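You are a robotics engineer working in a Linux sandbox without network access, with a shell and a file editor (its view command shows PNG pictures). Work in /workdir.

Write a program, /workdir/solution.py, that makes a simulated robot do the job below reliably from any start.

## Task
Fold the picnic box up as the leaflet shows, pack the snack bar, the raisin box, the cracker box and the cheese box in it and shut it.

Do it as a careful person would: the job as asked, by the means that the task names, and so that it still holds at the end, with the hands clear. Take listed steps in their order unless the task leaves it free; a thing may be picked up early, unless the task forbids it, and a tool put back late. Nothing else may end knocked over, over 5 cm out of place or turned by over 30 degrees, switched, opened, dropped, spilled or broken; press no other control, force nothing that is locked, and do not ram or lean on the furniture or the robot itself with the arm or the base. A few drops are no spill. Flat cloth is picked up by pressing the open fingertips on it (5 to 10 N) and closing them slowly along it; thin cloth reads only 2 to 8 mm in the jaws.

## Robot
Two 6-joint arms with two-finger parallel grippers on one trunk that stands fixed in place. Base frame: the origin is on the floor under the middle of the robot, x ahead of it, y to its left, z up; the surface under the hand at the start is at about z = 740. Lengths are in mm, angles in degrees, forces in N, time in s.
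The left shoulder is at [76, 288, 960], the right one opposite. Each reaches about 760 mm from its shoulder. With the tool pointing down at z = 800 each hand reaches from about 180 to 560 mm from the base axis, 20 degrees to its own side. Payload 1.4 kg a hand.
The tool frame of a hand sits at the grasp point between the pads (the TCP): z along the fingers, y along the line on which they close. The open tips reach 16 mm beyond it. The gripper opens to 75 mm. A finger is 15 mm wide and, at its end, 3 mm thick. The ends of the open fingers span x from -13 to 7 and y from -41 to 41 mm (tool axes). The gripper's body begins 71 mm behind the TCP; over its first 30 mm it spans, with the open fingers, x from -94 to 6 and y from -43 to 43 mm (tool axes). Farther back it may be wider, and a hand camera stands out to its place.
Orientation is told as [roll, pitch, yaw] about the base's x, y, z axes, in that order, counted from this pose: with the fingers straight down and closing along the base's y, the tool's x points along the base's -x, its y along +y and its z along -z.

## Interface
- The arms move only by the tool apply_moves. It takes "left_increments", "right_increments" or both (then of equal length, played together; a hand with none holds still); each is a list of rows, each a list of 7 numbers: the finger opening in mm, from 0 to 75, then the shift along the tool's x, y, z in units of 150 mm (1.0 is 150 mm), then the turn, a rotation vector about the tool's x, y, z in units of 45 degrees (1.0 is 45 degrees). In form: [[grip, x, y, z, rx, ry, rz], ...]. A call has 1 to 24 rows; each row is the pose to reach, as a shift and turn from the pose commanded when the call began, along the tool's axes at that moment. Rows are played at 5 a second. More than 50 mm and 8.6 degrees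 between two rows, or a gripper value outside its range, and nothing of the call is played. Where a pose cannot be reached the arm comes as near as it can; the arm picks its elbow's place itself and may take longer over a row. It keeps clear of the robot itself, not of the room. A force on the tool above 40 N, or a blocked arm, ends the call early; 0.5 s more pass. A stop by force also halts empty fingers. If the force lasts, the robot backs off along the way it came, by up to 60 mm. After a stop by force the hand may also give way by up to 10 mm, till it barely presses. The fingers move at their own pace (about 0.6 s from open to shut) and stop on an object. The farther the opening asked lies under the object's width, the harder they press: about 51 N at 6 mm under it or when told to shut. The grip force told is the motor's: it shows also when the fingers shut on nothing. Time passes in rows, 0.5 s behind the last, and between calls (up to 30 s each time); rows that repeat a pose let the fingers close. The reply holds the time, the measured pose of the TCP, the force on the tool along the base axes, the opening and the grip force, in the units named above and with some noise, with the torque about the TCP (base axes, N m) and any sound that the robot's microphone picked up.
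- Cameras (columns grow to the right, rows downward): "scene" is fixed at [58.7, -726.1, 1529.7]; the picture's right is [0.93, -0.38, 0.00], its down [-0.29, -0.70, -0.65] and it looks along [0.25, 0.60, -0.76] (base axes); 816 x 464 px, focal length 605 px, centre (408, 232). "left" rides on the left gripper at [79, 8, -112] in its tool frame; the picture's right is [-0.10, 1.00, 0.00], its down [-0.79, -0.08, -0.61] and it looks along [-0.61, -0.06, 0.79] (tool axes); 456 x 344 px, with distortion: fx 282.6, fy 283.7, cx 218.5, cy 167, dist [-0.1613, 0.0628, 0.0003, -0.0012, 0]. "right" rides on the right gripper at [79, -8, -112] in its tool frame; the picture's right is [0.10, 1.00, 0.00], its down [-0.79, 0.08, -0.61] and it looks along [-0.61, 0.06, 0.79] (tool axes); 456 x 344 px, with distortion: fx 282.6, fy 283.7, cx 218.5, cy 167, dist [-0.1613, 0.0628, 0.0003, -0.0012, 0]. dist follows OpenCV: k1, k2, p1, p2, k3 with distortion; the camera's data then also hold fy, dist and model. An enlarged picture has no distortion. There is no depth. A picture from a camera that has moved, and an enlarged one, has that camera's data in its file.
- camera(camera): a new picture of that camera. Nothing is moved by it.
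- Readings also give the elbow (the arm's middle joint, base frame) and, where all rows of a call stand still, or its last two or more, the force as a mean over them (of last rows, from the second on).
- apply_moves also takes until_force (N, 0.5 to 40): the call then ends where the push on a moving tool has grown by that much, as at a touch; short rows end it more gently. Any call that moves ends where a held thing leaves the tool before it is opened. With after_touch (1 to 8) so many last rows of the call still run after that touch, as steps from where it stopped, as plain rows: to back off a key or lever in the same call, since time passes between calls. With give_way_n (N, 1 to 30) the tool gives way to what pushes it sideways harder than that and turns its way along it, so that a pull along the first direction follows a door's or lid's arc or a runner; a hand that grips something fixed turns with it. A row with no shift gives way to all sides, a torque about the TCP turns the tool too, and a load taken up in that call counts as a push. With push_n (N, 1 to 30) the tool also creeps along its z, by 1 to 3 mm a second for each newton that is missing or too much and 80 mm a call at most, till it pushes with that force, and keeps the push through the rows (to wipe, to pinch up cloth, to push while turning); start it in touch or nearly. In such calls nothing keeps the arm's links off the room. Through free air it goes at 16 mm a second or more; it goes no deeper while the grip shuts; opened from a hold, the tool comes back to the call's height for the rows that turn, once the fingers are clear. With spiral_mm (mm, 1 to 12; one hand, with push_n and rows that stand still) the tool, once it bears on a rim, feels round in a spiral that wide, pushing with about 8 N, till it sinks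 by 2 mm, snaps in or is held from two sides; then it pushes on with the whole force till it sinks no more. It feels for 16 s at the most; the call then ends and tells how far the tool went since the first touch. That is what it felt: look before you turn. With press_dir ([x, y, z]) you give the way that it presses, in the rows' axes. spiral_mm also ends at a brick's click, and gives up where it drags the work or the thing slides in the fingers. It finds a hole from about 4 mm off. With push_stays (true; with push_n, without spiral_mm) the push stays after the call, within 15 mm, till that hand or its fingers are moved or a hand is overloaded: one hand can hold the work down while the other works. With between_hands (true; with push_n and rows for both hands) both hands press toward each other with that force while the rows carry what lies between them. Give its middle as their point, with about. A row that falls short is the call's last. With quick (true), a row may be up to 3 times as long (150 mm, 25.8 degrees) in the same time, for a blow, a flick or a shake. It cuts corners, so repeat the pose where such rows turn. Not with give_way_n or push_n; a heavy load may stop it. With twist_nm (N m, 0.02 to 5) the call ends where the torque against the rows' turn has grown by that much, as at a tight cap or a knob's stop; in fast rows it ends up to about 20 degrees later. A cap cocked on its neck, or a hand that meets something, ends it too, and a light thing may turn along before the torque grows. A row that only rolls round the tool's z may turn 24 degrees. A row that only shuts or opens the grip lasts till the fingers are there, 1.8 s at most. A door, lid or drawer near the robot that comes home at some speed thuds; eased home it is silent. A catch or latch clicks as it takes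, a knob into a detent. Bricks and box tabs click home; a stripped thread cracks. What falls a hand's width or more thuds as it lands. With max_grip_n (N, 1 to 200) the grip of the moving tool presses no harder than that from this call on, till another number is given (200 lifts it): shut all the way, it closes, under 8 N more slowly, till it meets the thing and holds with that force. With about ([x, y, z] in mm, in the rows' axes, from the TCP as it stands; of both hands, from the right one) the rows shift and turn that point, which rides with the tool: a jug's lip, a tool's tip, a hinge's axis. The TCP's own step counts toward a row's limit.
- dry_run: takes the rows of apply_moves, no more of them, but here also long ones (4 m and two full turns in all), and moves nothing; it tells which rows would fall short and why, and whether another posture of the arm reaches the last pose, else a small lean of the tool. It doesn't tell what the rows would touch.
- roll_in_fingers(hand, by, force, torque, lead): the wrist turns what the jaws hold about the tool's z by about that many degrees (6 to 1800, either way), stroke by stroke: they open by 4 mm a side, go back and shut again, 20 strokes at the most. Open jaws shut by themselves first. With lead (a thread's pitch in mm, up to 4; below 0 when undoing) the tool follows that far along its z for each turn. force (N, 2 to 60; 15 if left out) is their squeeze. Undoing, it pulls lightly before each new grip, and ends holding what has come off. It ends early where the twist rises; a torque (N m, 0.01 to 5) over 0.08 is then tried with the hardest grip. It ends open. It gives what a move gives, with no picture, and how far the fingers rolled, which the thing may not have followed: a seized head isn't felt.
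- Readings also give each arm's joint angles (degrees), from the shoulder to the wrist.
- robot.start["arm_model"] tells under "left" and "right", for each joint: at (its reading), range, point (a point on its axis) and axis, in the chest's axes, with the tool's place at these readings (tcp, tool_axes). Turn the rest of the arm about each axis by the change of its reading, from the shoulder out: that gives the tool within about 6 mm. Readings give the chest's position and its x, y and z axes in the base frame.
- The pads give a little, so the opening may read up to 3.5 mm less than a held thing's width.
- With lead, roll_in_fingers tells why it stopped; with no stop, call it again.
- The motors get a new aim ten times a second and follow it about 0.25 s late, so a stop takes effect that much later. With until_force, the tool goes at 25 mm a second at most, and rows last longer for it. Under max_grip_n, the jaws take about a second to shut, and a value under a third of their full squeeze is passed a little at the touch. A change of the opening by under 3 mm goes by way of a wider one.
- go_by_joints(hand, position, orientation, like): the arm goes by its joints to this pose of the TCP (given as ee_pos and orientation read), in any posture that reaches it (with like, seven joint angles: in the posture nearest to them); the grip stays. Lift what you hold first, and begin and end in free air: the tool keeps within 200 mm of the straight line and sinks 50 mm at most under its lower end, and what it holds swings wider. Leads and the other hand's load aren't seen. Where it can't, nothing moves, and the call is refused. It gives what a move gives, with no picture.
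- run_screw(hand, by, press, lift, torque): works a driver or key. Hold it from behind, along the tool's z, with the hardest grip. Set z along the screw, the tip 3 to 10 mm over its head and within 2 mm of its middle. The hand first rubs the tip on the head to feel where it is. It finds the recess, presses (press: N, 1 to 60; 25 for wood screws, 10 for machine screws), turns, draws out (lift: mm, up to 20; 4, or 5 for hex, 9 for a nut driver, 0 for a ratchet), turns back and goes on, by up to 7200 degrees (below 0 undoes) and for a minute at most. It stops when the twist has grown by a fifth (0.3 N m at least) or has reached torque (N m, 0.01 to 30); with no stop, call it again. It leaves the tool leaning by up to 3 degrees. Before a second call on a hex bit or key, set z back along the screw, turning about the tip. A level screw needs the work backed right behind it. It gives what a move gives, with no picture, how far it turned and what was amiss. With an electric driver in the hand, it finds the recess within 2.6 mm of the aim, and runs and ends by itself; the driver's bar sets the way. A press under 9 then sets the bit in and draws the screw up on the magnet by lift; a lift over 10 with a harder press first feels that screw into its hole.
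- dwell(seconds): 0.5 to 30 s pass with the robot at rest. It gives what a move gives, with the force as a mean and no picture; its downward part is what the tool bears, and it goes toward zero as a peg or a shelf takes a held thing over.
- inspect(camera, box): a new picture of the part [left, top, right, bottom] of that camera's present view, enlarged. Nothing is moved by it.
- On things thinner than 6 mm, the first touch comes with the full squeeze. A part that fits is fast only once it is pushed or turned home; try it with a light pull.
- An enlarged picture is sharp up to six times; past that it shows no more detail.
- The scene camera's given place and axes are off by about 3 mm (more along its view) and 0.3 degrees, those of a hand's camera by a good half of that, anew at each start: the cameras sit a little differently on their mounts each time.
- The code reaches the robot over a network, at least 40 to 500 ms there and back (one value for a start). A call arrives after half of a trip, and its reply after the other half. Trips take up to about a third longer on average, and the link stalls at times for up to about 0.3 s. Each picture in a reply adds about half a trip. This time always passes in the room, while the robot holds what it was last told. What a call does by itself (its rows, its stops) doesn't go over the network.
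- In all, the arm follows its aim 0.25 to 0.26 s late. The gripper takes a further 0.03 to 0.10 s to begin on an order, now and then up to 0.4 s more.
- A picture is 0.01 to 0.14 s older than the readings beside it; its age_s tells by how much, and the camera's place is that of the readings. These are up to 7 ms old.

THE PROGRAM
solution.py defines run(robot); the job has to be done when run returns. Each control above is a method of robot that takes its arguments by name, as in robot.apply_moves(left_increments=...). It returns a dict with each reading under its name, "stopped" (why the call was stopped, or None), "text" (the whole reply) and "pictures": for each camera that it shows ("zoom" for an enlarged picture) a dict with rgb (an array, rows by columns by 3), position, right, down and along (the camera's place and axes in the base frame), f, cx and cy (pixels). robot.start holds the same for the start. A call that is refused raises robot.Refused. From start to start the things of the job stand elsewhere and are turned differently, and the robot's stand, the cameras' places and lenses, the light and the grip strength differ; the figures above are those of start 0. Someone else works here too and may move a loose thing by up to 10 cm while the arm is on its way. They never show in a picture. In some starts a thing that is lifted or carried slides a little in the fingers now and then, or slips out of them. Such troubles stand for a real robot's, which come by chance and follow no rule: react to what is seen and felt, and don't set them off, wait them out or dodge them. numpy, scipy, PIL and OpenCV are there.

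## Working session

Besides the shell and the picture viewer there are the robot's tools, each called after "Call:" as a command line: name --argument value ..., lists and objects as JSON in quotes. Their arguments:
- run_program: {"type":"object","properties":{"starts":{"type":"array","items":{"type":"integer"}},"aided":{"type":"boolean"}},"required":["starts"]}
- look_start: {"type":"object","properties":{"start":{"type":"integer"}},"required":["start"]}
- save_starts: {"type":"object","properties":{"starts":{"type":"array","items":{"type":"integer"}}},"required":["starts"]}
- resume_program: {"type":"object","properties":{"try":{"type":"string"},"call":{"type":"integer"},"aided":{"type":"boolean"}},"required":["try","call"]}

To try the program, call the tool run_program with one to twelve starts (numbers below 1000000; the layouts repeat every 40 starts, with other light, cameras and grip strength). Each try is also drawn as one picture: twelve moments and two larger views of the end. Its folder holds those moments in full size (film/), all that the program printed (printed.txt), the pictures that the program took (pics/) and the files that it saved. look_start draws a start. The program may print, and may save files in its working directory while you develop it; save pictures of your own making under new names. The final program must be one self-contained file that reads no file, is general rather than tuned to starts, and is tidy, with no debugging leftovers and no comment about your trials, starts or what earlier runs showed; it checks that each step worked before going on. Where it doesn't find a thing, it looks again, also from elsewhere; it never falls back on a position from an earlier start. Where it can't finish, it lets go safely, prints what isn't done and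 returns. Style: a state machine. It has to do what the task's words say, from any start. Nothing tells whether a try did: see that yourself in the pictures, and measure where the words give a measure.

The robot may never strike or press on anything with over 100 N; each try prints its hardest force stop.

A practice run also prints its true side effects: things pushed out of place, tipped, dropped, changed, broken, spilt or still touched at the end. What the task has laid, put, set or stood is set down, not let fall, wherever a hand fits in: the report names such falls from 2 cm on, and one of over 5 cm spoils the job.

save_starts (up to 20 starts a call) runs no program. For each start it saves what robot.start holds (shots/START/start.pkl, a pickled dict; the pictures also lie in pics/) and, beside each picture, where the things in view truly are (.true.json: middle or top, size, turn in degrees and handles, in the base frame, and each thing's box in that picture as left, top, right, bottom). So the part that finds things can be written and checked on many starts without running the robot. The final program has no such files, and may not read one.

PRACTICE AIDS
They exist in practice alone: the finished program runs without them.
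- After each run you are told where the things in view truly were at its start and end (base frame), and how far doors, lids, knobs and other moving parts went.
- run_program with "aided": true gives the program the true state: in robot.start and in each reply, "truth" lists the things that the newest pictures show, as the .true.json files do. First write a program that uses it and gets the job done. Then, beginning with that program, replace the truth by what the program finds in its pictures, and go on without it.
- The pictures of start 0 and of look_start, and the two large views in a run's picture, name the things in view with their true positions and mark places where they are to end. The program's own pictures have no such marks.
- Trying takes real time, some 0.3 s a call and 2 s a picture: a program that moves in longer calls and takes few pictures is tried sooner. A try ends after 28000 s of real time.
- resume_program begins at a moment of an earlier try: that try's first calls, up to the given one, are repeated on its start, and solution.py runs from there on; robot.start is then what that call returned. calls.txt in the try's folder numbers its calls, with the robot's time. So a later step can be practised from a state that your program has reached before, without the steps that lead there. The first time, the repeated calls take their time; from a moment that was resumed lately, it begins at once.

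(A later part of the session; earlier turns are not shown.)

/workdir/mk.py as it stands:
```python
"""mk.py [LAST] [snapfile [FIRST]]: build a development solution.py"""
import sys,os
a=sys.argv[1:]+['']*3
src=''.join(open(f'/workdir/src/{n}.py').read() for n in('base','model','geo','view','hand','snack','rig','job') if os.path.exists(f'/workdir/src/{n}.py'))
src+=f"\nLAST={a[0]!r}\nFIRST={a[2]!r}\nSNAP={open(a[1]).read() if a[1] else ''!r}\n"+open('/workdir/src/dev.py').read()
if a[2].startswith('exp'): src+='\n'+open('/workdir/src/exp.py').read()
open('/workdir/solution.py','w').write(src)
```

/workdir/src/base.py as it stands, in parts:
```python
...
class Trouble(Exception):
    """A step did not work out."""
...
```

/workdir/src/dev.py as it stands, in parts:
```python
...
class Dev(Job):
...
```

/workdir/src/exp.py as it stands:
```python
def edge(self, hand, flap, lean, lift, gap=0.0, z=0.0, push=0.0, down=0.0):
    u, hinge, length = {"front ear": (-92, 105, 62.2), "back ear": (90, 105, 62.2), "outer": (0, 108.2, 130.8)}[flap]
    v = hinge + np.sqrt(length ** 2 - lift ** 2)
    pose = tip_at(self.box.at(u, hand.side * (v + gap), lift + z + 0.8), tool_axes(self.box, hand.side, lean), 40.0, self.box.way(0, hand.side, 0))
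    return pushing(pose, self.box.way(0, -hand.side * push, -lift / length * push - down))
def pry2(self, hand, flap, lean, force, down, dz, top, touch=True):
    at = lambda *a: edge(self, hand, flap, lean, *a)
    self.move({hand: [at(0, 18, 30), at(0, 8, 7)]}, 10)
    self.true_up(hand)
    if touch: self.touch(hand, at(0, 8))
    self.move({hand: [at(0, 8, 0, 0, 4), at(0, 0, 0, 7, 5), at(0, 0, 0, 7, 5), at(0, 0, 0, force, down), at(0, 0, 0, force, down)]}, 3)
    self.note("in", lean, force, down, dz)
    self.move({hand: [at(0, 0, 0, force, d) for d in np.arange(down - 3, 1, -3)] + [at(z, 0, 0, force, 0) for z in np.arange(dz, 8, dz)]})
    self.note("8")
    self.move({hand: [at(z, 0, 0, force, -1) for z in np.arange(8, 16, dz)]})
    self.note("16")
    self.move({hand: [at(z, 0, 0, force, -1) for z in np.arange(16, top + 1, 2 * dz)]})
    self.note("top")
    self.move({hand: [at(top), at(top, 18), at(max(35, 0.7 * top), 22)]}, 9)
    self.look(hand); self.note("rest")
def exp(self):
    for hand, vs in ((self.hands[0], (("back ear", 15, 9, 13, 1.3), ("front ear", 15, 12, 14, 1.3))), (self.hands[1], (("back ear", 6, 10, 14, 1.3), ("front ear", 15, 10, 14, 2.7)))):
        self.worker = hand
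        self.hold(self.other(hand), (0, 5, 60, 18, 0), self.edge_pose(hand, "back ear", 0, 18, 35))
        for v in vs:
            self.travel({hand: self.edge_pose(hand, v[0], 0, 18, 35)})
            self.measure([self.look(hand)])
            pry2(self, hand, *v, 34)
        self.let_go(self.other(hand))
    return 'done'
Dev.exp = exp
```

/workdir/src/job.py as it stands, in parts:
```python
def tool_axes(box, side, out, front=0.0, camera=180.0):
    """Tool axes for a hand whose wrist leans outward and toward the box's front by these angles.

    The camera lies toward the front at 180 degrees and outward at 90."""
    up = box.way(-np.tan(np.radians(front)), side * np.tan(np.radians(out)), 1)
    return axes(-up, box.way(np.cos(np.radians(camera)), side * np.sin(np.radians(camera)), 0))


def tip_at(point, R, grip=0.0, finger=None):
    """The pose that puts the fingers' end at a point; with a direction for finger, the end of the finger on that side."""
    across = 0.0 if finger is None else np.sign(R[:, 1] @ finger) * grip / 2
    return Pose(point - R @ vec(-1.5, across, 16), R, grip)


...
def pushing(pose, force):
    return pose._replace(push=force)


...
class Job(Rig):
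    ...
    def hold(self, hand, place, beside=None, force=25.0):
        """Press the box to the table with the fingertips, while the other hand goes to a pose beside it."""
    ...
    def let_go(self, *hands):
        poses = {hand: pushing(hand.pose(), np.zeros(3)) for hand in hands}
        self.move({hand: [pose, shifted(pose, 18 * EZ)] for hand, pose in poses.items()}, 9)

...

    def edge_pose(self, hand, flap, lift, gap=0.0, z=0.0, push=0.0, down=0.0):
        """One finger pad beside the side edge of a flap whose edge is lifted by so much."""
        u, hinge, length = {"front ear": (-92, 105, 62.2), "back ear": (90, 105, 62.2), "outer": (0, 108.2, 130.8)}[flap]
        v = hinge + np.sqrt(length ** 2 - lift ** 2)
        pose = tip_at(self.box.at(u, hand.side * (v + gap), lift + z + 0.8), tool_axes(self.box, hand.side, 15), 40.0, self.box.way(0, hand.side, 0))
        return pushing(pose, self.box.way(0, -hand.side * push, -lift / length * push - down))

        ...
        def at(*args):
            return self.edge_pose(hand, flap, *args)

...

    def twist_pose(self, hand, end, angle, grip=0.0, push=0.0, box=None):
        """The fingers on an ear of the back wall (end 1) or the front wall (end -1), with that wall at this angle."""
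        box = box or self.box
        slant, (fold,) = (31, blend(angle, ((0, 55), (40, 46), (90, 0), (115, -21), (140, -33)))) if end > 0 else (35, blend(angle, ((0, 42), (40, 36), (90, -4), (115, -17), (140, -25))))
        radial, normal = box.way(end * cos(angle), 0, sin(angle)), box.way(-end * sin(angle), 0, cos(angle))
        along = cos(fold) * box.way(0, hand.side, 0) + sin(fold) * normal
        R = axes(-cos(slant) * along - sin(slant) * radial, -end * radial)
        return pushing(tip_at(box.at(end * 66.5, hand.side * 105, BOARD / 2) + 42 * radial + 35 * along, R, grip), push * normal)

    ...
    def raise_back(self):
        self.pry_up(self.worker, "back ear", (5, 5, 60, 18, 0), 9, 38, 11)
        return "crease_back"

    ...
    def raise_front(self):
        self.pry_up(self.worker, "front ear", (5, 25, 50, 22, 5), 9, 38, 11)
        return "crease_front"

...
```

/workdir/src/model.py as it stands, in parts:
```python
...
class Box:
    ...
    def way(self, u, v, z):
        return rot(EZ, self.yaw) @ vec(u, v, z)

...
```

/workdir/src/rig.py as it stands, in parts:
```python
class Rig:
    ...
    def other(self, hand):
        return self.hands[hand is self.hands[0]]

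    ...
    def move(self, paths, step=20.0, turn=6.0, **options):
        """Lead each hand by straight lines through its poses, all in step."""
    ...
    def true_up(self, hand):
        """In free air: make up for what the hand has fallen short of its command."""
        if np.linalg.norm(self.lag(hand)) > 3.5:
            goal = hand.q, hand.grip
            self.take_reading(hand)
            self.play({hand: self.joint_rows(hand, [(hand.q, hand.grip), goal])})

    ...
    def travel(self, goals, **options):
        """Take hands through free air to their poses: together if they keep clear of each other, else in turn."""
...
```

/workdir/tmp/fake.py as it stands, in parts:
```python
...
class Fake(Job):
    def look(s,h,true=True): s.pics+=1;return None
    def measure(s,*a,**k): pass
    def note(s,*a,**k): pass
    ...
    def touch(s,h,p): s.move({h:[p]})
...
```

Call:
resume_program --try "026_start36" --call 27 --aided true

```text
start 36: the program ran to its end; ended at 106 s after 48 calls; force stops 0; side effects: none; picture: runs/041_start36/film.png
truly, at the start (base frame, mm): picnic box middle [418.0, 38.0, 741.0], turned -93.0 degrees; snack bar middle [623.0, 368.0, 750.0], turned 67.0 degrees; picnic box inside top [422.0, 38.0, 743.0], turned -93.0 degrees; raisin box middle [390.0, 379.0, 768.0], turned -180.0 degrees; cracker box middle [508.0, -349.0, 768.0], turned -51.0 degrees; cheese box middle [389.0, -328.0, 765.0], turned 152.0 degrees; picnic box left outer wall middle [425.0, 178.0, 741.0], turned to 0.0 degrees (shut 90.0, open 0.0); picnic box left wall top middle [427.0, 212.0, 741.0], turned to 0.0 degrees (shut 90.0, open 0.0); picnic box left front ear middle [328.0, 177.0, 741.0], turned to -0.0 degrees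 (shut 90.0, open 0.0); picnic box left inner wall middle [429.0, 247.0, 741.0], turned to 0.0 degrees (shut 90.0, open 0.0); picnic box left back ear middle [522.0, 168.0, 741.0], turned to 0.0 degrees (shut 90.0, open 0.0); picnic box front wall middle [321.0, 43.0, 741.0], turned to 0.0 degrees (shut 90.0, open 0.0); picnic box right front ear middle [315.0, -92.0, 741.0], turned to -0.0 degrees (shut 90.0, open 0.0); picnic box back wall middle [516.0, 33.0, 741.0], turned to -0.0 degrees (shut 90.0, open 0.0); picnic box right outer wall middle [411.0, -102.0, 741.0], turned to 0.0 degrees (shut 90.0, open 0.0); picnic box right wall top middle [409.0, -137.0, 741.0], turned to 0.0 degrees (shut 90.0, open 0.0)
truly, at the end (base frame, mm): picnic box middle [418.0, 38.0, 741.0], turned -93.0 degrees; snack bar middle [623.0, 368.0, 750.0], turned 67.0 degrees; picnic box inside top [422.0, 38.0, 743.0], turned -93.0 degrees; raisin box middle [390.0, 379.0, 768.0], turned -180.0 degrees; cracker box middle [508.0, -349.0, 768.0], turned -51.0 degrees; cheese box middle [389.0, -328.0, 765.0], turned 152.0 degrees; picnic box right front ear middle [315.0, -92.0, 743.0], turned to 3.1 degrees (shut 90.0, open 0.0); picnic box front wall middle [321.0, 43.0, 742.0], turned to 0.0 degrees (shut 90.0, open 0.0); picnic box back wall middle [516.0, 33.0, 742.0], turned to 0.0 degrees (shut 90.0, open 0.0); picnic box right wall top middle [410.0, -137.0, 742.0], turned to -0.0 degrees (shut 90.0, open 0.0); picnic box right outer wall middle [411.0, -102.0, 742.0], turned to 0.0 degrees (shut 90.0, open 0.0); picnic box right inner wall middle [408.0, -171.0, 742.0], turned to -0.0 degrees (shut 90.0, open 0.0); picnic box left outer wall middle [425.0, 178.0, 742.0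], turned to 0.0 degrees (shut 90.0, open 0.0); picnic box left front ear middle [328.0, 177.0, 744.0], turned to 3.9 degrees (shut 90.0, open 0.0); picnic box left back ear middle [522.0, 168.0, 743.0], turned to 2.9 degrees (shut 90.0, open 0.0); picnic box left wall top middle [427.0, 212.0, 742.0], turned to -0.0 degrees (shut 90.0, open 0.0)
truly, parts that move: picnic box left outer wall turns from 90 (shut) to 0 (open) degrees: 0 at the start, 0 to 0 on the way, 0 at the end; picnic box left wall top turns from 90 (shut) to 0 (open) degrees: 0 at the start, 0 to 0 on the way, -0 at the end; picnic box left front ear turns from 90 (shut) to 0 (open) degrees: -0 at the start, -0 to 13.7 on the way, 3.9 at the end; picnic box left inner wall turns from 90 (shut) to 0 (open) degrees: 0 at the start, 0 to 0 on the way, -0 at the end; picnic box left back ear turns from 90 (shut) to 0 (open) degrees: 0 at the start, 0 to 12 on the way, 2.9 at the end; picnic box front wall turns from 90 (shut) to 0 (open) degrees: 0 at the start, 0 to 0 on the way, 0 at the end; picnic box right front ear turns from 90 (shut) to 0 (open) degrees: -0 at the start, -0 to 14.2 on the way, 3.1 at the end; picnic box back wall turns from 90 (shut) to 0 (open) degrees: -0 at the start, -0 to -0 on the way, 0 at the end
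== exp 27 t 25.5
32 measure 81 est 416.8 32.3 -2.9 {} sd [1.0, 0.7, 0.3] | 418 38 -3 
34 touch -1.3 tip [89, 159, 4] d [-1, 3, -1] a 0 F [6, 0, 10] H 22 | 418 38 -3 
35 in 15 9 13 1.3 tip [88, 143, 5] d [-2, -5, -1] a 0 F [7, 7, 14] H 23 | 418 38 -3 
36 8 tip [89, 142, 13] d [-1, -5, -1] a 0 F [2, 6, 0] H 23 | 418 38 -3 LBE5
37 16 tip [89, 141, 20] d [-1, -5, -1] a 0 F [5, 6, -1] H 24 | 418 38 -3 LBE12
38 top tip [89, 115, 40] d [-1, -23, 0] a 4 F [-6, 1, 0] H 22 | 418 38 -3 LBE3
40 rest tip [89, 158, 40] d [-1, -1, -1] a 0 F [4, 0, 0] H 23 | 418 38 -3 LBE3
42 measure 51 est 415.5 30.4 -3.2 {} sd [1.0, 0.6, 0.3] | 418 38 -3 
44 touch 0.1 tip [-93, 157, 4] d [-1, 1, 0] a 0 F [2, 0, 14] H 23 | 418 38 -3 
45 in 15 12 14 1.3 tip [-93, 145, 6] d [-1, -3, 0] a 1 F [0, 9, 14] H 22 | 418 38 -3 
46 8 tip [-93, 144, 15] d [-1, -3, 1] a 1 F [2, 8, -2] H 23 | 418 38 -3 LFE8
47 16 tip [-93, 143, 22] d [-1, -3, 0] a 1 F [0, 9, 0] H 22 | 418 38 -3 LFE14
48 top tip [-90, 113, 45] d [2, -24, 5] a 6 F [1, 0, 0] H 22 | 418 38 -3 LFE4
50 rest tip [-92, 160, 40] d [0, 0, -1] a 0 F [2, -1, -1] H 23 | 418 38 -3 LFE4
56 measure 100 est 415.6 32.1 -2.7 {} sd [1.0, 0.6, 0.3] | 418 38 -3 LFE4 LBE3
58 touch -0.8 tip [89, -156, 2] d [-1, 0, 0] a 0 F [5, 1, 12] H 26 | 418 38 -3 LFE4 LBE3
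59 in 6 10 14 1.3 tip [87, -143, 0] d [-3, 4, -3] a 0 F [-2, -8, 15] H 26 | 418 38 -3 LFE4 LBE3
60 8 tip [89, -142, 9] d [-1, 5, -2] a 0 F [4, -6, 0] H 26 | 418 38 -3 RBE5 LFE4 LBE3
61 16 tip [89, -140, 17] d [-1, 5, -2] a 0 F [6, -5, 0] H 26 | 418 38 -3 RBE13 LFE4 LBE3
62 top tip [88, -134, 34] d [-2, 3, -3] a 1 F [-4, -10, 2] H 24 | 418 38 -3 RBE30 LFE4 LBE3
64 rest tip [90, -158, 37] d [0, 0, -1] a 0 F [-7, -1, 0] H 25 | 418 38 -3 RBE10 LFE4 LBE3
66 measure 57 est 416.0 33.3 -2.7 {} sd [0.9, 0.6, 0.3] | 418 38 -3 LFE4 LBE3
68 touch 2.0 tip [-92, -158, 3] d [0, -2, 1] a 0 F [-1, -1, 19] H 26 | 418 38 -3 LFE4 LBE3
69 in 15 10 14 2.7 tip [-92, -145, 4] d [0, 3, -2] a 0 F [-2, -5, 6] H 25 | 418 38 -3 LFE4 LBE3
70 8 tip [-92, -144, 11] d [0, 4, 0] a 1 F [3, -6, 0] H 25 | 418 38 -3 RFE7 LFE4 LBE3
71 16 tip [-92, -142, 20] d [0, 4, 0] a 1 F [0, -6, -1] H 25 | 418 38 -3 RFE14 LFE4 LBE3
72 top tip [-88, -120, 42] d [4, 19, 4] a 4 F [1, 0, -1] H 26 | 418 38 -3 RFE3 LFE4 LBE3
74 rest tip [-92, -159, 40] d [0, 0, -1] a 0 F [2, 0, 0] H 25 | 418 38 -3 RFE3 LFE4 LBE3
== done 75 t 105.8
```

```bash
cd /workdir
python3 - <<'E'
s=open('src/exp.py').read()
s=s.replace('lean), 40.0,','lean), 66.0,')
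a=s.index('    self.move({hand: [at(0, 0, 0, force, d)'); b=s.index('    self.move({hand: [at(top), at(top, 18)')
s=s[:a]+'''    self.move({hand: [at(0, 0, 0, force, d) for d in np.arange(down - 3, 1, -3)] + [at(z, 0, 0, force, 0) for z in np.linspace(0, top * .55, int(top * .55 / dz))[1:]]})
    self.note("half")
    self.move({hand: [at(z, 0, 0, force, -1) for z in np.arange(top * .55, top + 1, dz)]})
    self.note("top")
'''+s[b:]
a=s.index('def exp(self)')
s=s[:a]+'''def exp(self):
    for hand, vs in ((self.hands[0], (("back ear", 6, 10, 14, 2.5, 46), ("front ear", 2, 10, 14, 2.5, 46), ("outer", 5, 8, 13, 4, 75))), (self.hands[1], (("back ear", 2, 10, 14, 2.5, 46), ("front ear", 6, 10, 14, 2.5, 46), ("outer", 10, 8, 13, 4, 75)))):
        self.worker = hand
        self.hold(self.other(hand), (0, 15, 60, 18, 0), self.edge_pose(hand, "back ear", 0, 18, 35))
        self.measure([self.look(hand)])
        for v in vs:
            self.travel({hand: edge(self, hand, v[0], v[1], 0, 18, 35)})
            pry2(self, hand, *v)
        self.let_go(self.other(hand))
    return 'done'
Dev.exp = exp
'''
open('src/exp.py','w').write(s)
E
python3 mk.py done runs/026_start36/snap_raise_back_27.txt exp
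```

```text
(no output)
```

Call:
resume_program --try "026_start36" --call 27 --aided true

```text
start 36: the program ran to its end; ended at 134 s after 58 calls; force stops 0; side effects: none; picture: runs/042_start36/film.png
truly, at the start (base frame, mm): picnic box middle [418.0, 38.0, 741.0], turned -93.0 degrees; snack bar middle [623.0, 368.0, 750.0], turned 67.0 degrees; picnic box inside top [422.0, 38.0, 743.0], turned -93.0 degrees; raisin box middle [390.0, 379.0, 768.0], turned -180.0 degrees; cracker box middle [508.0, -349.0, 768.0], turned -51.0 degrees; cheese box middle [389.0, -328.0, 765.0], turned 152.0 degrees; picnic box left outer wall middle [425.0, 178.0, 741.0], turned to 0.0 degrees (shut 90.0, open 0.0); picnic box left wall top middle [427.0, 212.0, 741.0], turned to 0.0 degrees (shut 90.0, open 0.0); picnic box left front ear middle [328.0, 177.0, 741.0], turned to -0.0 degrees (shut 90.0, open 0.0); picnic box left inner wall middle [429.0, 247.0, 741.0], turned to 0.0 degrees (shut 90.0, open 0.0); picnic box left back ear middle [522.0, 168.0, 741.0], turned to 0.0 degrees (shut 90.0, open 0.0); picnic box front wall middle [321.0, 43.0, 741.0], turned to 0.0 degrees (shut 90.0, open 0.0); picnic box right front ear middle [315.0, -92.0, 741.0], turned to -0.0 degrees (shut 90.0, open 0.0); picnic box back wall middle [516.0, 33.0, 741.0], turned to -0.0 degrees (shut 90.0, open 0.0); picnic box right outer wall middle [411.0, -102.0, 741.0], turned to 0.0 degrees (shut 90.0, open 0.0); picnic box right wall top middle [409.0, -137.0, 741.0], turned to 0.0 degrees (shut 90.0, open 0.0)
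truly, at the end (base frame, mm): picnic box middle [418.0, 38.0, 741.0], turned -93.0 degrees; snack bar middle [623.0, 368.0, 750.0], turned 67.0 degrees; picnic box inside top [422.0, 38.0, 743.0], turned -93.0 degrees; raisin box middle [390.0, 379.0, 768.0], turned -180.0 degrees; cracker box middle [508.0, -349.0, 768.0], turned -51.0 degrees; cheese box middle [389.0, -328.0, 765.0], turned 152.0 degrees; picnic box right inner wall middle [408.0, -171.0, 742.0], turned to -0.2 degrees (shut 90.0, open 0.0); picnic box right wall top middle [409.0, -137.0, 742.0], turned to -0.5 degrees (shut 90.0, open 0.0); picnic box front wall middle [321.0, 43.0, 742.0], turned to 0.0 degrees (shut 90.0, open 0.0); picnic box back wall middle [516.0, 33.0, 742.0], turned to 0.0 degrees (shut 90.0, open 0.0); picnic box right outer wall middle [411.0, -102.0, 742.0], turned to 0.4 degrees (shut 90.0, open 0.0); picnic box left outer wall middle [425.0, 178.0, 742.0], turned to 0.4 degrees (shut 90.0, open 0.0); picnic box right front ear middle [315.0, -90.0, 751.0], turned to 19.4 degrees (shut 90.0, open 0.0); picnic box right back ear middle [508.0, -100.0, 751.0], turned to 18.8 degrees (shut 90.0, open 0.0); picnic box left front ear middle [328.0, 176.0, 751.0], turned to 19.4 degrees (shut 90.0, open 0.0); picnic box left back ear middle [522.0, 166.0, 750.0], turned to 16.1 degrees (shut 90.0, open 0.0)
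truly, parts that move: picnic box left outer wall turns from 90 (shut) to 0 (open) degrees: 0 at the start, 0 to 8.3 on the way, 0.4 at the end; picnic box left wall top turns from 90 (shut) to 0 (open) degrees: 0 at the start, -0.4 to 9.4 on the way, -0.3 at the end; picnic box left front ear turns from 90 (shut) to 0 (open) degrees: -0 at the start, -0 to 46.1 on the way, 19.4 at the end; picnic box left inner wall turns from 90 (shut) to 0 (open) degrees: 0 at the start, -0.3 to 8.8 on the way, -0.3 at the end; picnic box left back ear turns from 90 (shut) to 0 (open) degrees: 0 at the start, 0 to 39.8 on the way, 16.1 at the end; picnic box front wall turns from 90 (shut) to 0 (open) degrees: 0 at the start, 0 to 0 on the way, 0 at the end; picnic box right front ear turns from 90 (shut) to 0 (open) degrees: -0 at the start, -0 to 46.2 on the way, 19.4 at the end; picnic box back wall turns from 90 (shut) to 0 (open) degrees: -0 at the start, -0 to -0 on the way, 0 at the end
, -5] a 1 F [2, 9, 3] H 25 | 418 38 -3 LBE40
39 rest tip [89, 147, 39] d [-1, 1, -1] a 0 F [-6, 1, 0] H 24 | 418 38 -3 LBE16
42 touch -0.1 tip [-92, 142, 1] d [0, 0, 1] a 0 F [3, 0, 13] H 24 | 418 38 -3 
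43 in 2 10 14 2.5 tip [-92, 130, 2] d [0, -5, 0] a 1 F [4, 7, 13] H 23 | 418 38 -3 
44 half tip [-92, 124, 28] d [0, -4, 1] a 0 F [1, 7, 0] H 24 | 418 38 -3 LFE24
45 top tip [-92, 111, 48] d [0, -4, 0] a 1 F [0, 5, 2] H 24 | 418 38 -3 LFE46
47 rest tip [-92, 145, 38] d [0, 0, 1] a 0 F [0, 0, 0] H 24 | 418 38 -3 LFE20
50 touch -0.6 tip [0, 217, 2] d [0, 3, 0] a 0 F [0, 0, 12] H 24 | 418 38 -3 LFE20 LBE16
51 in 5 8 13 4 tip [0, 202, 3] d [0, -4, -1] a 1 F [4, 3, 14] H 24 | 418 38 -3 LFE20 LBE16
52 half tip [0, 195, 43] d [0, -4, -2] a 0 F [1, 5, -1] H 24 | 418 38 -3 LI9 LT9 LO8 LFE20 LBE16
53 top tip [0, 163, 76] d [0, -20, -1] a 4 F [-4, 1, 0] H 24 | 418 38 -3 LFE20 LBE16
55 rest tip [0, 217, 57] d [0, 0, 1] a 0 F [-1, 0, 0] H 24 | 418 38 -3 LFE20 LBE16
60 measure 98 est 415.6 32.7 -2.7 {} sd [1.0, 0.6, 0.3] | 418 38 -3 LFE20 LBE16
63 touch -1.3 tip [89, -142, 1] d [-1, 0, 0] a 0 F [3, 0, 10] H 25 | 418 38 -3 LFE20 LBE16
64 in 2 10 14 2.5 tip [87, -129, 0] d [-3, 5, -2] a 0 F [7, -8, 14] H 25 | 418 38 -3 LFE20 LBE16
65 half tip [88, -125, 25] d [-2, 4, -3] a 0 F [-6, -9, 2] H 26 | 418 38 -3 RBE22 LFE20 LBE16
66 top tip [89, -111, 46] d [-1, 4, -1] a 1 F [-5, -9, 5] H 26 | 418 38 -3 RBE46 LFE20 LBE16
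68 rest tip [88, -145, 37] d [-2, 1, 0] a 0 F [8, 3, -1] H 25 | 418 38 -3 RBE19 LFE20 LBE16
71 touch 1.5 tip [-92, -144, 2] d [0, -2, 1] a 0 F [1, 1, 17] H 26 | 418 38 -3 LFE20 LBE16
72 in 6 10 14 2.5 tip [-91, -130, 3] d [1, 4, -2] a 0 F [0, -6, 9] H 26 | 418 38 -3 LFE20 LBE16
73 half tip [-91, -125, 28] d [1, 4, -2] a 1 F [0, -6, 0] H 26 | 418 38 -3 RFE23 LFE20 LBE16
74 top tip [-92, -111, 48] d [0, 4, -1] a 1 F [0, -6, 4] H 25 | 418 38 -3 RFE46 LFE20 LBE16
76 rest tip [-92, -146, 39] d [0, 0, -1] a 0 F [0, 0, 0] H 26 | 418 38 -3 RFE19 LFE20 LBE16
79 touch 0.6 tip [-1, -216, 4] d [-1, -2, 0] a 0 F [-1, 0, 15] H 26 | 418 38 -3 RFE19 RBE19 LFE20 LBE16
80 in 10 8 13 4 tip [-1, -204, 4] d [-1, 2, -3] a 0 F [4, -3, 12] H 26 | 418 38 -3 RFE19 RBE19 LFE20 LBE16
81 half tip [-2, -185, 49] d [-2, 15, 1] a 3 F [0, -1, 0] H 26 | 418 38 -3 RFE19 RBE19 LFE20 LBE16
82 top tip [1, -165, 79] d [1, 19, -1] a 4 F [-2, -1, 0] H 25 | 418 38 -3 RBE19 RFE19 LFE19 LBE16
84 rest tip [0, -217, 60] d [0, 1, 1] a 0 F [0, 0, 0] H 25 | 418 38 -3 RFE19 RBE19 LFE19 LBE16
== done 85 t 134.4
```

```bash
cd /workdir
python3 - <<'E'
s=open('src/job.py').read()
a=s.index('    def edge_pose(self'); b=s.index('    def twist_pose(self')
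s=s[:a]+'''    def edge_pose(self, hand, end, lift, gap=0.0, z=0.0, push=0.0, down=0.0):
        """One finger pad beside the free edge of a back ear (end 1) or front ear (end -1) that is lifted by so much."""
        point = self.box.at(end * 91, hand.side * (105 + np.sqrt(62.2 ** 2 - lift ** 2) + gap), lift + z + 0.3)
        pose = tip_at(point, tool_axes(self.box, hand.side, 4), 66.0, self.box.way(0, hand.side, 0))
        return pushing(pose, self.box.way(0, -hand.side * push, -lift / 62.2 * push - down))

    def pry(self, hand, end):
        """Lift the edge of a flat ear by the friction of one finger pad, far enough for it to stay off the table."""
        def at(*args):
            return self.edge_pose(hand, end, *args)

        self.move({hand: [at(0, 18, 30), at(0, 8, 7)]}, 10)
        self.true_up(hand)
        self.touch(hand, at(0, 8))
        self.move({hand: [at(0, 8, 0, 0, 4), at(0, 0, 0, 7, 5), at(0, 0, 0, 7, 5), at(0, 0, 0, 10, 14), at(0, 0, 0, 10, 14)]}, 3)
        self.note("pry in")
        self.move({hand: [at(0, 0, 0, 10, down) for down in (11, 8, 5, 2)] + [at(z, 0, 0, 10) for z in np.linspace(2.5, 48, 19)]})
        self.note("pry top")
        self.move({hand: [at(48), at(48, 20), at(42, 28)]}, 9)

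    def pry_up(self, hand, end, place):
        ear = hand.name + (" back ear" if end > 0 else " front ear")
        self.hold(self.other(hand), place, self.edge_pose(hand, end, 0, 18, 35))
        self.measure([self.look(hand)])
        for _ in range(4):
            self.pry(hand, end)
            self.box.folds[ear] = 18
            self.measure([self.look(hand)], ear)
            if self.box.folds[ear] > 12:
                return
        raise Trouble("the %s does not come off the table" % ear)

'''+s[b:]
s=s.replace('self.pry_up(self.worker, "back ear", (5, 5, 60, 18, 0), 9, 38, 11)','self.pry_up(self.worker, 1, (0, 15, 60, 18, 0))').replace('self.pry_up(self.worker, "front ear", (5, 25, 50, 22, 5), 9, 38, 11)','self.pry_up(self.worker, -1, (5, 25, 50, 22, 5))')
open('src/job.py','w').write(s)
E
python3 tmp/fake.py "[36,2]" square_up first_ears; ls runs/040_start36/*.txt; python3 mk.py first_ears runs/040_start36/snap_raise_back_41.txt
```

```text
36 418 38 -3
  square_up      t  14 cpu  1 stand/arm/table/leaf [ 75 118  70 500] lim [129  72  49   6  72  31] miss 0.0 
  raise_back     t  22 cpu  1 stand/arm/table/leaf [119  39  69 500] lim [133  73  53  38  69  47] miss 0.0 BAD
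  crease_back    t  44 cpu  1 stand/arm/table/leaf [102  91  19 500] lim [123  51  26  19  30  18] miss 0.0 
  raise_front    t  21 cpu  1 stand/arm/table/leaf [146  35  61 500] lim [135  70  63  32  73  63] miss 0.0 BAD
  crease_front   t  45 cpu  2 stand/arm/table/leaf [ 89  94  18 500] lim [119  50  33   7  31   7] miss 0.0 
2 272 -73 16
  square_up      t  13 cpu  1 stand/arm/table/leaf [ 75  93  79 500] lim [124  85  38   7  73  30] miss 0.0 
  raise_back     t  22 cpu  1 stand/arm/table/leaf [ 75  39  71 500] lim [128  80  44  39  70  52] miss 0.0 BAD
  crease_back    t  45 cpu  1 stand/arm/table/leaf [ 57  90  19 500] lim [123  60  15  28  31  18] miss 0.0 
  raise_front    t  21 cpu  1 stand/arm/table/leaf [146  35  61 500] lim [135  70  63  32  73  63] miss 0.0 BAD
  crease_front   t  45 cpu  2 stand/arm/table/leaf [ 89  94  18 500] lim [119  50  33   7  31   7] miss 0.0 
runs/040_start36/calls.txt
runs/040_start36/printed.txt
runs/040_start36/snap_raise_back_41.txt
runs/040_start36/snap_square_up_27.txt
```

Call:
resume_program --try "040_start36" --call 41 --aided true

```text
start 36: the program ran to its end; ended at 187 s after 63 calls; force stops 0; side effects: none; picture: runs/043_start36/film.png
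truly, at the start (base frame, mm): picnic box middle [418.0, 38.0, 741.0], turned -93.0 degrees; snack bar middle [623.0, 368.0, 750.0], turned 67.0 degrees; picnic box inside top [422.0, 38.0, 743.0], turned -93.0 degrees; raisin box middle [390.0, 379.0, 768.0], turned -180.0 degrees; cracker box middle [508.0, -349.0, 768.0], turned -51.0 degrees; cheese box middle [389.0, -328.0, 765.0], turned 152.0 degrees; picnic box left outer wall middle [425.0, 178.0, 741.0], turned to 0.0 degrees (shut 90.0, open 0.0); picnic box left wall top middle [427.0, 212.0, 741.0], turned to 0.0 degrees (shut 90.0, open 0.0); picnic box left front ear middle [328.0, 177.0, 741.0], turned to -0.0 degrees (shut 90.0, open 0.0); picnic box left inner wall middle [429.0, 247.0, 741.0], turned to 0.0 degrees (shut 90.0, open 0.0); picnic box left back ear middle [522.0, 168.0, 741.0], turned to 0.0 degrees (shut 90.0, open 0.0); picnic box front wall middle [321.0, 43.0, 741.0], turned to 0.0 degrees (shut 90.0, open 0.0); picnic box right front ear middle [315.0, -92.0, 741.0], turned to -0.0 degrees (shut 90.0, open 0.0); picnic box back wall middle [516.0, 33.0, 741.0], turned to -0.0 degrees (shut 90.0, open 0.0); picnic box right outer wall middle [411.0, -102.0, 741.0], turned to 0.0 degrees (shut 90.0, open 0.0); picnic box right wall top middle [409.0, -137.0, 741.0], turned to 0.0 degrees (shut 90.0, open 0.0)
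truly, at the end (base frame, mm): picnic box middle [403.0, -1.0, 741.0], turned -96.0 degrees; snack bar middle [623.0, 368.0, 750.0], turned 67.0 degrees; picnic box inside top [407.0, -1.0, 743.0], turned -96.0 degrees; raisin box middle [390.0, 379.0, 768.0], turned -180.0 degrees; cracker box middle [508.0, -349.0, 768.0], turned -51.0 degrees; cheese box middle [372.0, -360.0, 750.0], turned 152.0 degrees; picnic box left front ear middle [340.0, 141.0, 770.0], turned to -4.2 degrees (shut 90.0, open 0.0); picnic box right lid wing middle [503.0, -130.0, 863.0], turned to -19.6 degrees (shut 90.0, open 0.0); picnic box right front ear middle [316.0, -128.0, 771.0], turned to 0.1 degrees (shut 90.0, open 0.0); picnic box right wall top middle [386.0, -175.0, 742.0], turned to 0.9 degrees (shut 90.0, open 0.0); picnic box right inner wall middle [382.0, -209.0, 743.0], turned to -0.0 degrees (shut 90.0, open 0.0); picnic box right outer wall middle [389.0, -140.0, 742.0], turned to 0.5 degrees (shut 90.0, open 0.0); picnic box right back ear middle [464.0, -142.0, 771.0], turned to 1.2 degrees (shut 90.0, open 0.0); picnic box left wall top middle [419.0, 173.0, 742.0], turned to 0.5 degrees (shut 90.0, open 0.0); picnic box left inner wall middle [423.0, 208.0, 742.0], turned to 0.0 degrees (shut 90.0, open 0.0); picnic box left outer wall middle [416.0, 139.0, 742.0], turned to 0.2 degrees (shut 90.0, open 0.0)
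truly, parts that move: picnic box left outer wall turns from 90 (shut) to 0 (open) degrees: 0 at the start, -0.1 to 0.6 on the way, 0.2 at the end; picnic box left wall top turns from 90 (shut) to 0 (open) degrees: 0 at the start, 0 to 0.6 on the way, 0.5 at the end; picnic box left front ear turns from 90 (shut) to 0 (open) degrees: -0 at the start, -25.5 to 66.9 on the way, -4.2 at the end; picnic box left inner wall turns from 90 (shut) to 0 (open) degrees: 0 at the start, 0 to 0 on the way, 0 at the end; picnic box left back ear turns from 90 (shut) to 0 (open) degrees: 0 at the start, -1.1 to 0 on the way, -1.1 at the end; picnic box front wall turns from 90 (shut) to 0 (open) degrees: 0 at the start, 0 to 130.4 on the way, 75.1 at the end; picnic box right front ear turns from 90 (shut) to 0 (open) degrees: -0 at the start, -0 to 0.1 on the way, 0.1 at the end; picnic box back wall turns from 90 (shut) to 0 (open) degrees: -0 at the start, -0 to 139.5 on the way, 72.8 at the end
H 24 | 357 44 -16 RBE2 ba85 RW-2 li-6
63 twist 100 2.1 [0.45, 0.12, -0.14] tip [65, -136, 48] d [0, 4, 4] a 1 F [-1, 0, 2] H 0 | 363 58 -5 tilt 1 RW-6 ba99 li-4
64 twist 122 2.1 [0.62, 0.14, 0.13] tip [52, -129, 52] d [-4, 8, 7] a 3 F [2, 0, 0] H 0 | 360 66 -5 tilt 2 RBE-17 RW-25 ba121
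65 twist 143 2.1 [0.42, 0.31, 0.18] tip [38, -127, 46] d [-6, 7, 4] a 3 F [2, 0, 0] H 0 | 368 71 -10 tilt 2 RBE-31 RW-40 ba139
68 twist 84 2.1 [0.15, 0.0, 0.05] tip [67, -137, 47] d [-1, 3, 3] a 1 F [-1, 0, 0] H 0 | 374 66 -12 tilt 1 RBE4 RW-20 ba84
69 twist 84 2.1 [0.05, 0.05, 0.01] tip [67, -141, 47] d [0, -1, 0] a 0 F [-3, 0, 1] H 0 | 425 -1 -11 RBE12 RW-20 ba83
71 left tip [66, -178, 96] d [0, 1, -1] a 0 F [3, -1, -2] H 0 | 425 -1 -12 RW-20 ba77
74 measure 250 est 422.8 -7.3 -11.7 {'RBE': 2, 'ba': 76, 'li': -7} sd [0.4, 0.3, 0.1, 0.3, 0.5, 0.3] | 425 -1 -12 RW-20
== raise_front 74 t 119.7
79 measure 48 est 421.7 -9.2 -11.9 {} sd [1.0, 0.5, 0.3] | 425 -1 -12 ba77
81 touch -1.5 tip [-91, 143, 2] d [0, 1, 0] a 0 F [2, 0, 10] H 24 | 425 -1 -12 ba77
82 pry in tip [-92, 132, 3] d [-1, -3, 0] a 0 F [5, 4, 15] H 24 | 425 -1 -12 ba77
83 pry top tip [-92, 95, 48] d [-1, -17, -2] a 4 F [1, 1, 0] H 24 | 425 -1 -12 LFE67 ba77
85 measure 45 est 422.4 -7.1 -11.8 {'LFE': 33} sd [0.9, 0.6, 0.3, 0.9] | 425 -1 -12 LFE32 ba77
== crease_front 85 t 142.3
88 astride tip [-108, 132, 25] d [0, 1, 0] a 0 F [-1, 0, 2] H 25 | 425 -1 -12 LFE40 ba77
89 pinched 2.1 tip [-108, 131, 25] d [0, 0, 0] a 0 F [0, 0, 3] H 26 | 425 -1 -12 LFE42 ba77
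90 twist 30 2.1 [-0.01, -0.2, 0.05] tip [-93, 132, 43] d [-1, -1, 3] a 0 F [-3, 0, -2] H 25 | 425 -1 -12 LFE37 ba77 fr30
91 twist 60 2.1 [0.01, -0.16, -0.18] tip [-77, 138, 47] d [0, 1, 3] a 0 F [-6, 0, 1] H 26 | 425 -1 -12 LFE20 ba77 fr60
92 twist 100 2.1 [0.24, -0.2, -0.2] tip [-63, 139, 47] d [2, 0, 3] a 1 F [-2, 1, 2] H 25 | 425 -1 -12 LFE-9 fr99 ba77
93 twist 143 3.2 [0.03, -0.82, -0.57] tip [-36, 136, 45] d [5, -1, 7] a 7 F [-4, 3, 9] H 19 | 429 -4 -15 LFE-26 ba76 fr130
96 twist 84 2.1 [-0.4, 0.07, 0.08] tip [-65, 140, 46] d [5, 0, 3] a 1 F [0, -1, 0] H 20 | 427 -3 -14 LFE-3 ba75 fr83
99 twist 84 2.1 [-0.01, 0.0, 0.01] tip [-70, 139, 49] d [0, -1, 3] a 0 F [-1, -1, 2] H 0 | 402 -1 -5 tilt 1 LFE-5 fr84 ba73
101 left tip [-73, 177, 99] d [0, 0, -1] a 0 F [0, 0, -2] H -1 | 403 -1 -6 LFE-4 fr75 ba73
104 measure 271 est 400.3 -6.7 -5.6 {'ba': 72, 'li': 2, 'LFE': -4, 'fr': 74} sd [0.4, 0.3, 0.1, 0.2, 0.3, 0.4, 0.3] | 403 -1 -6 LFE-4 RW-20
== first_ears 104 t 186.4
```

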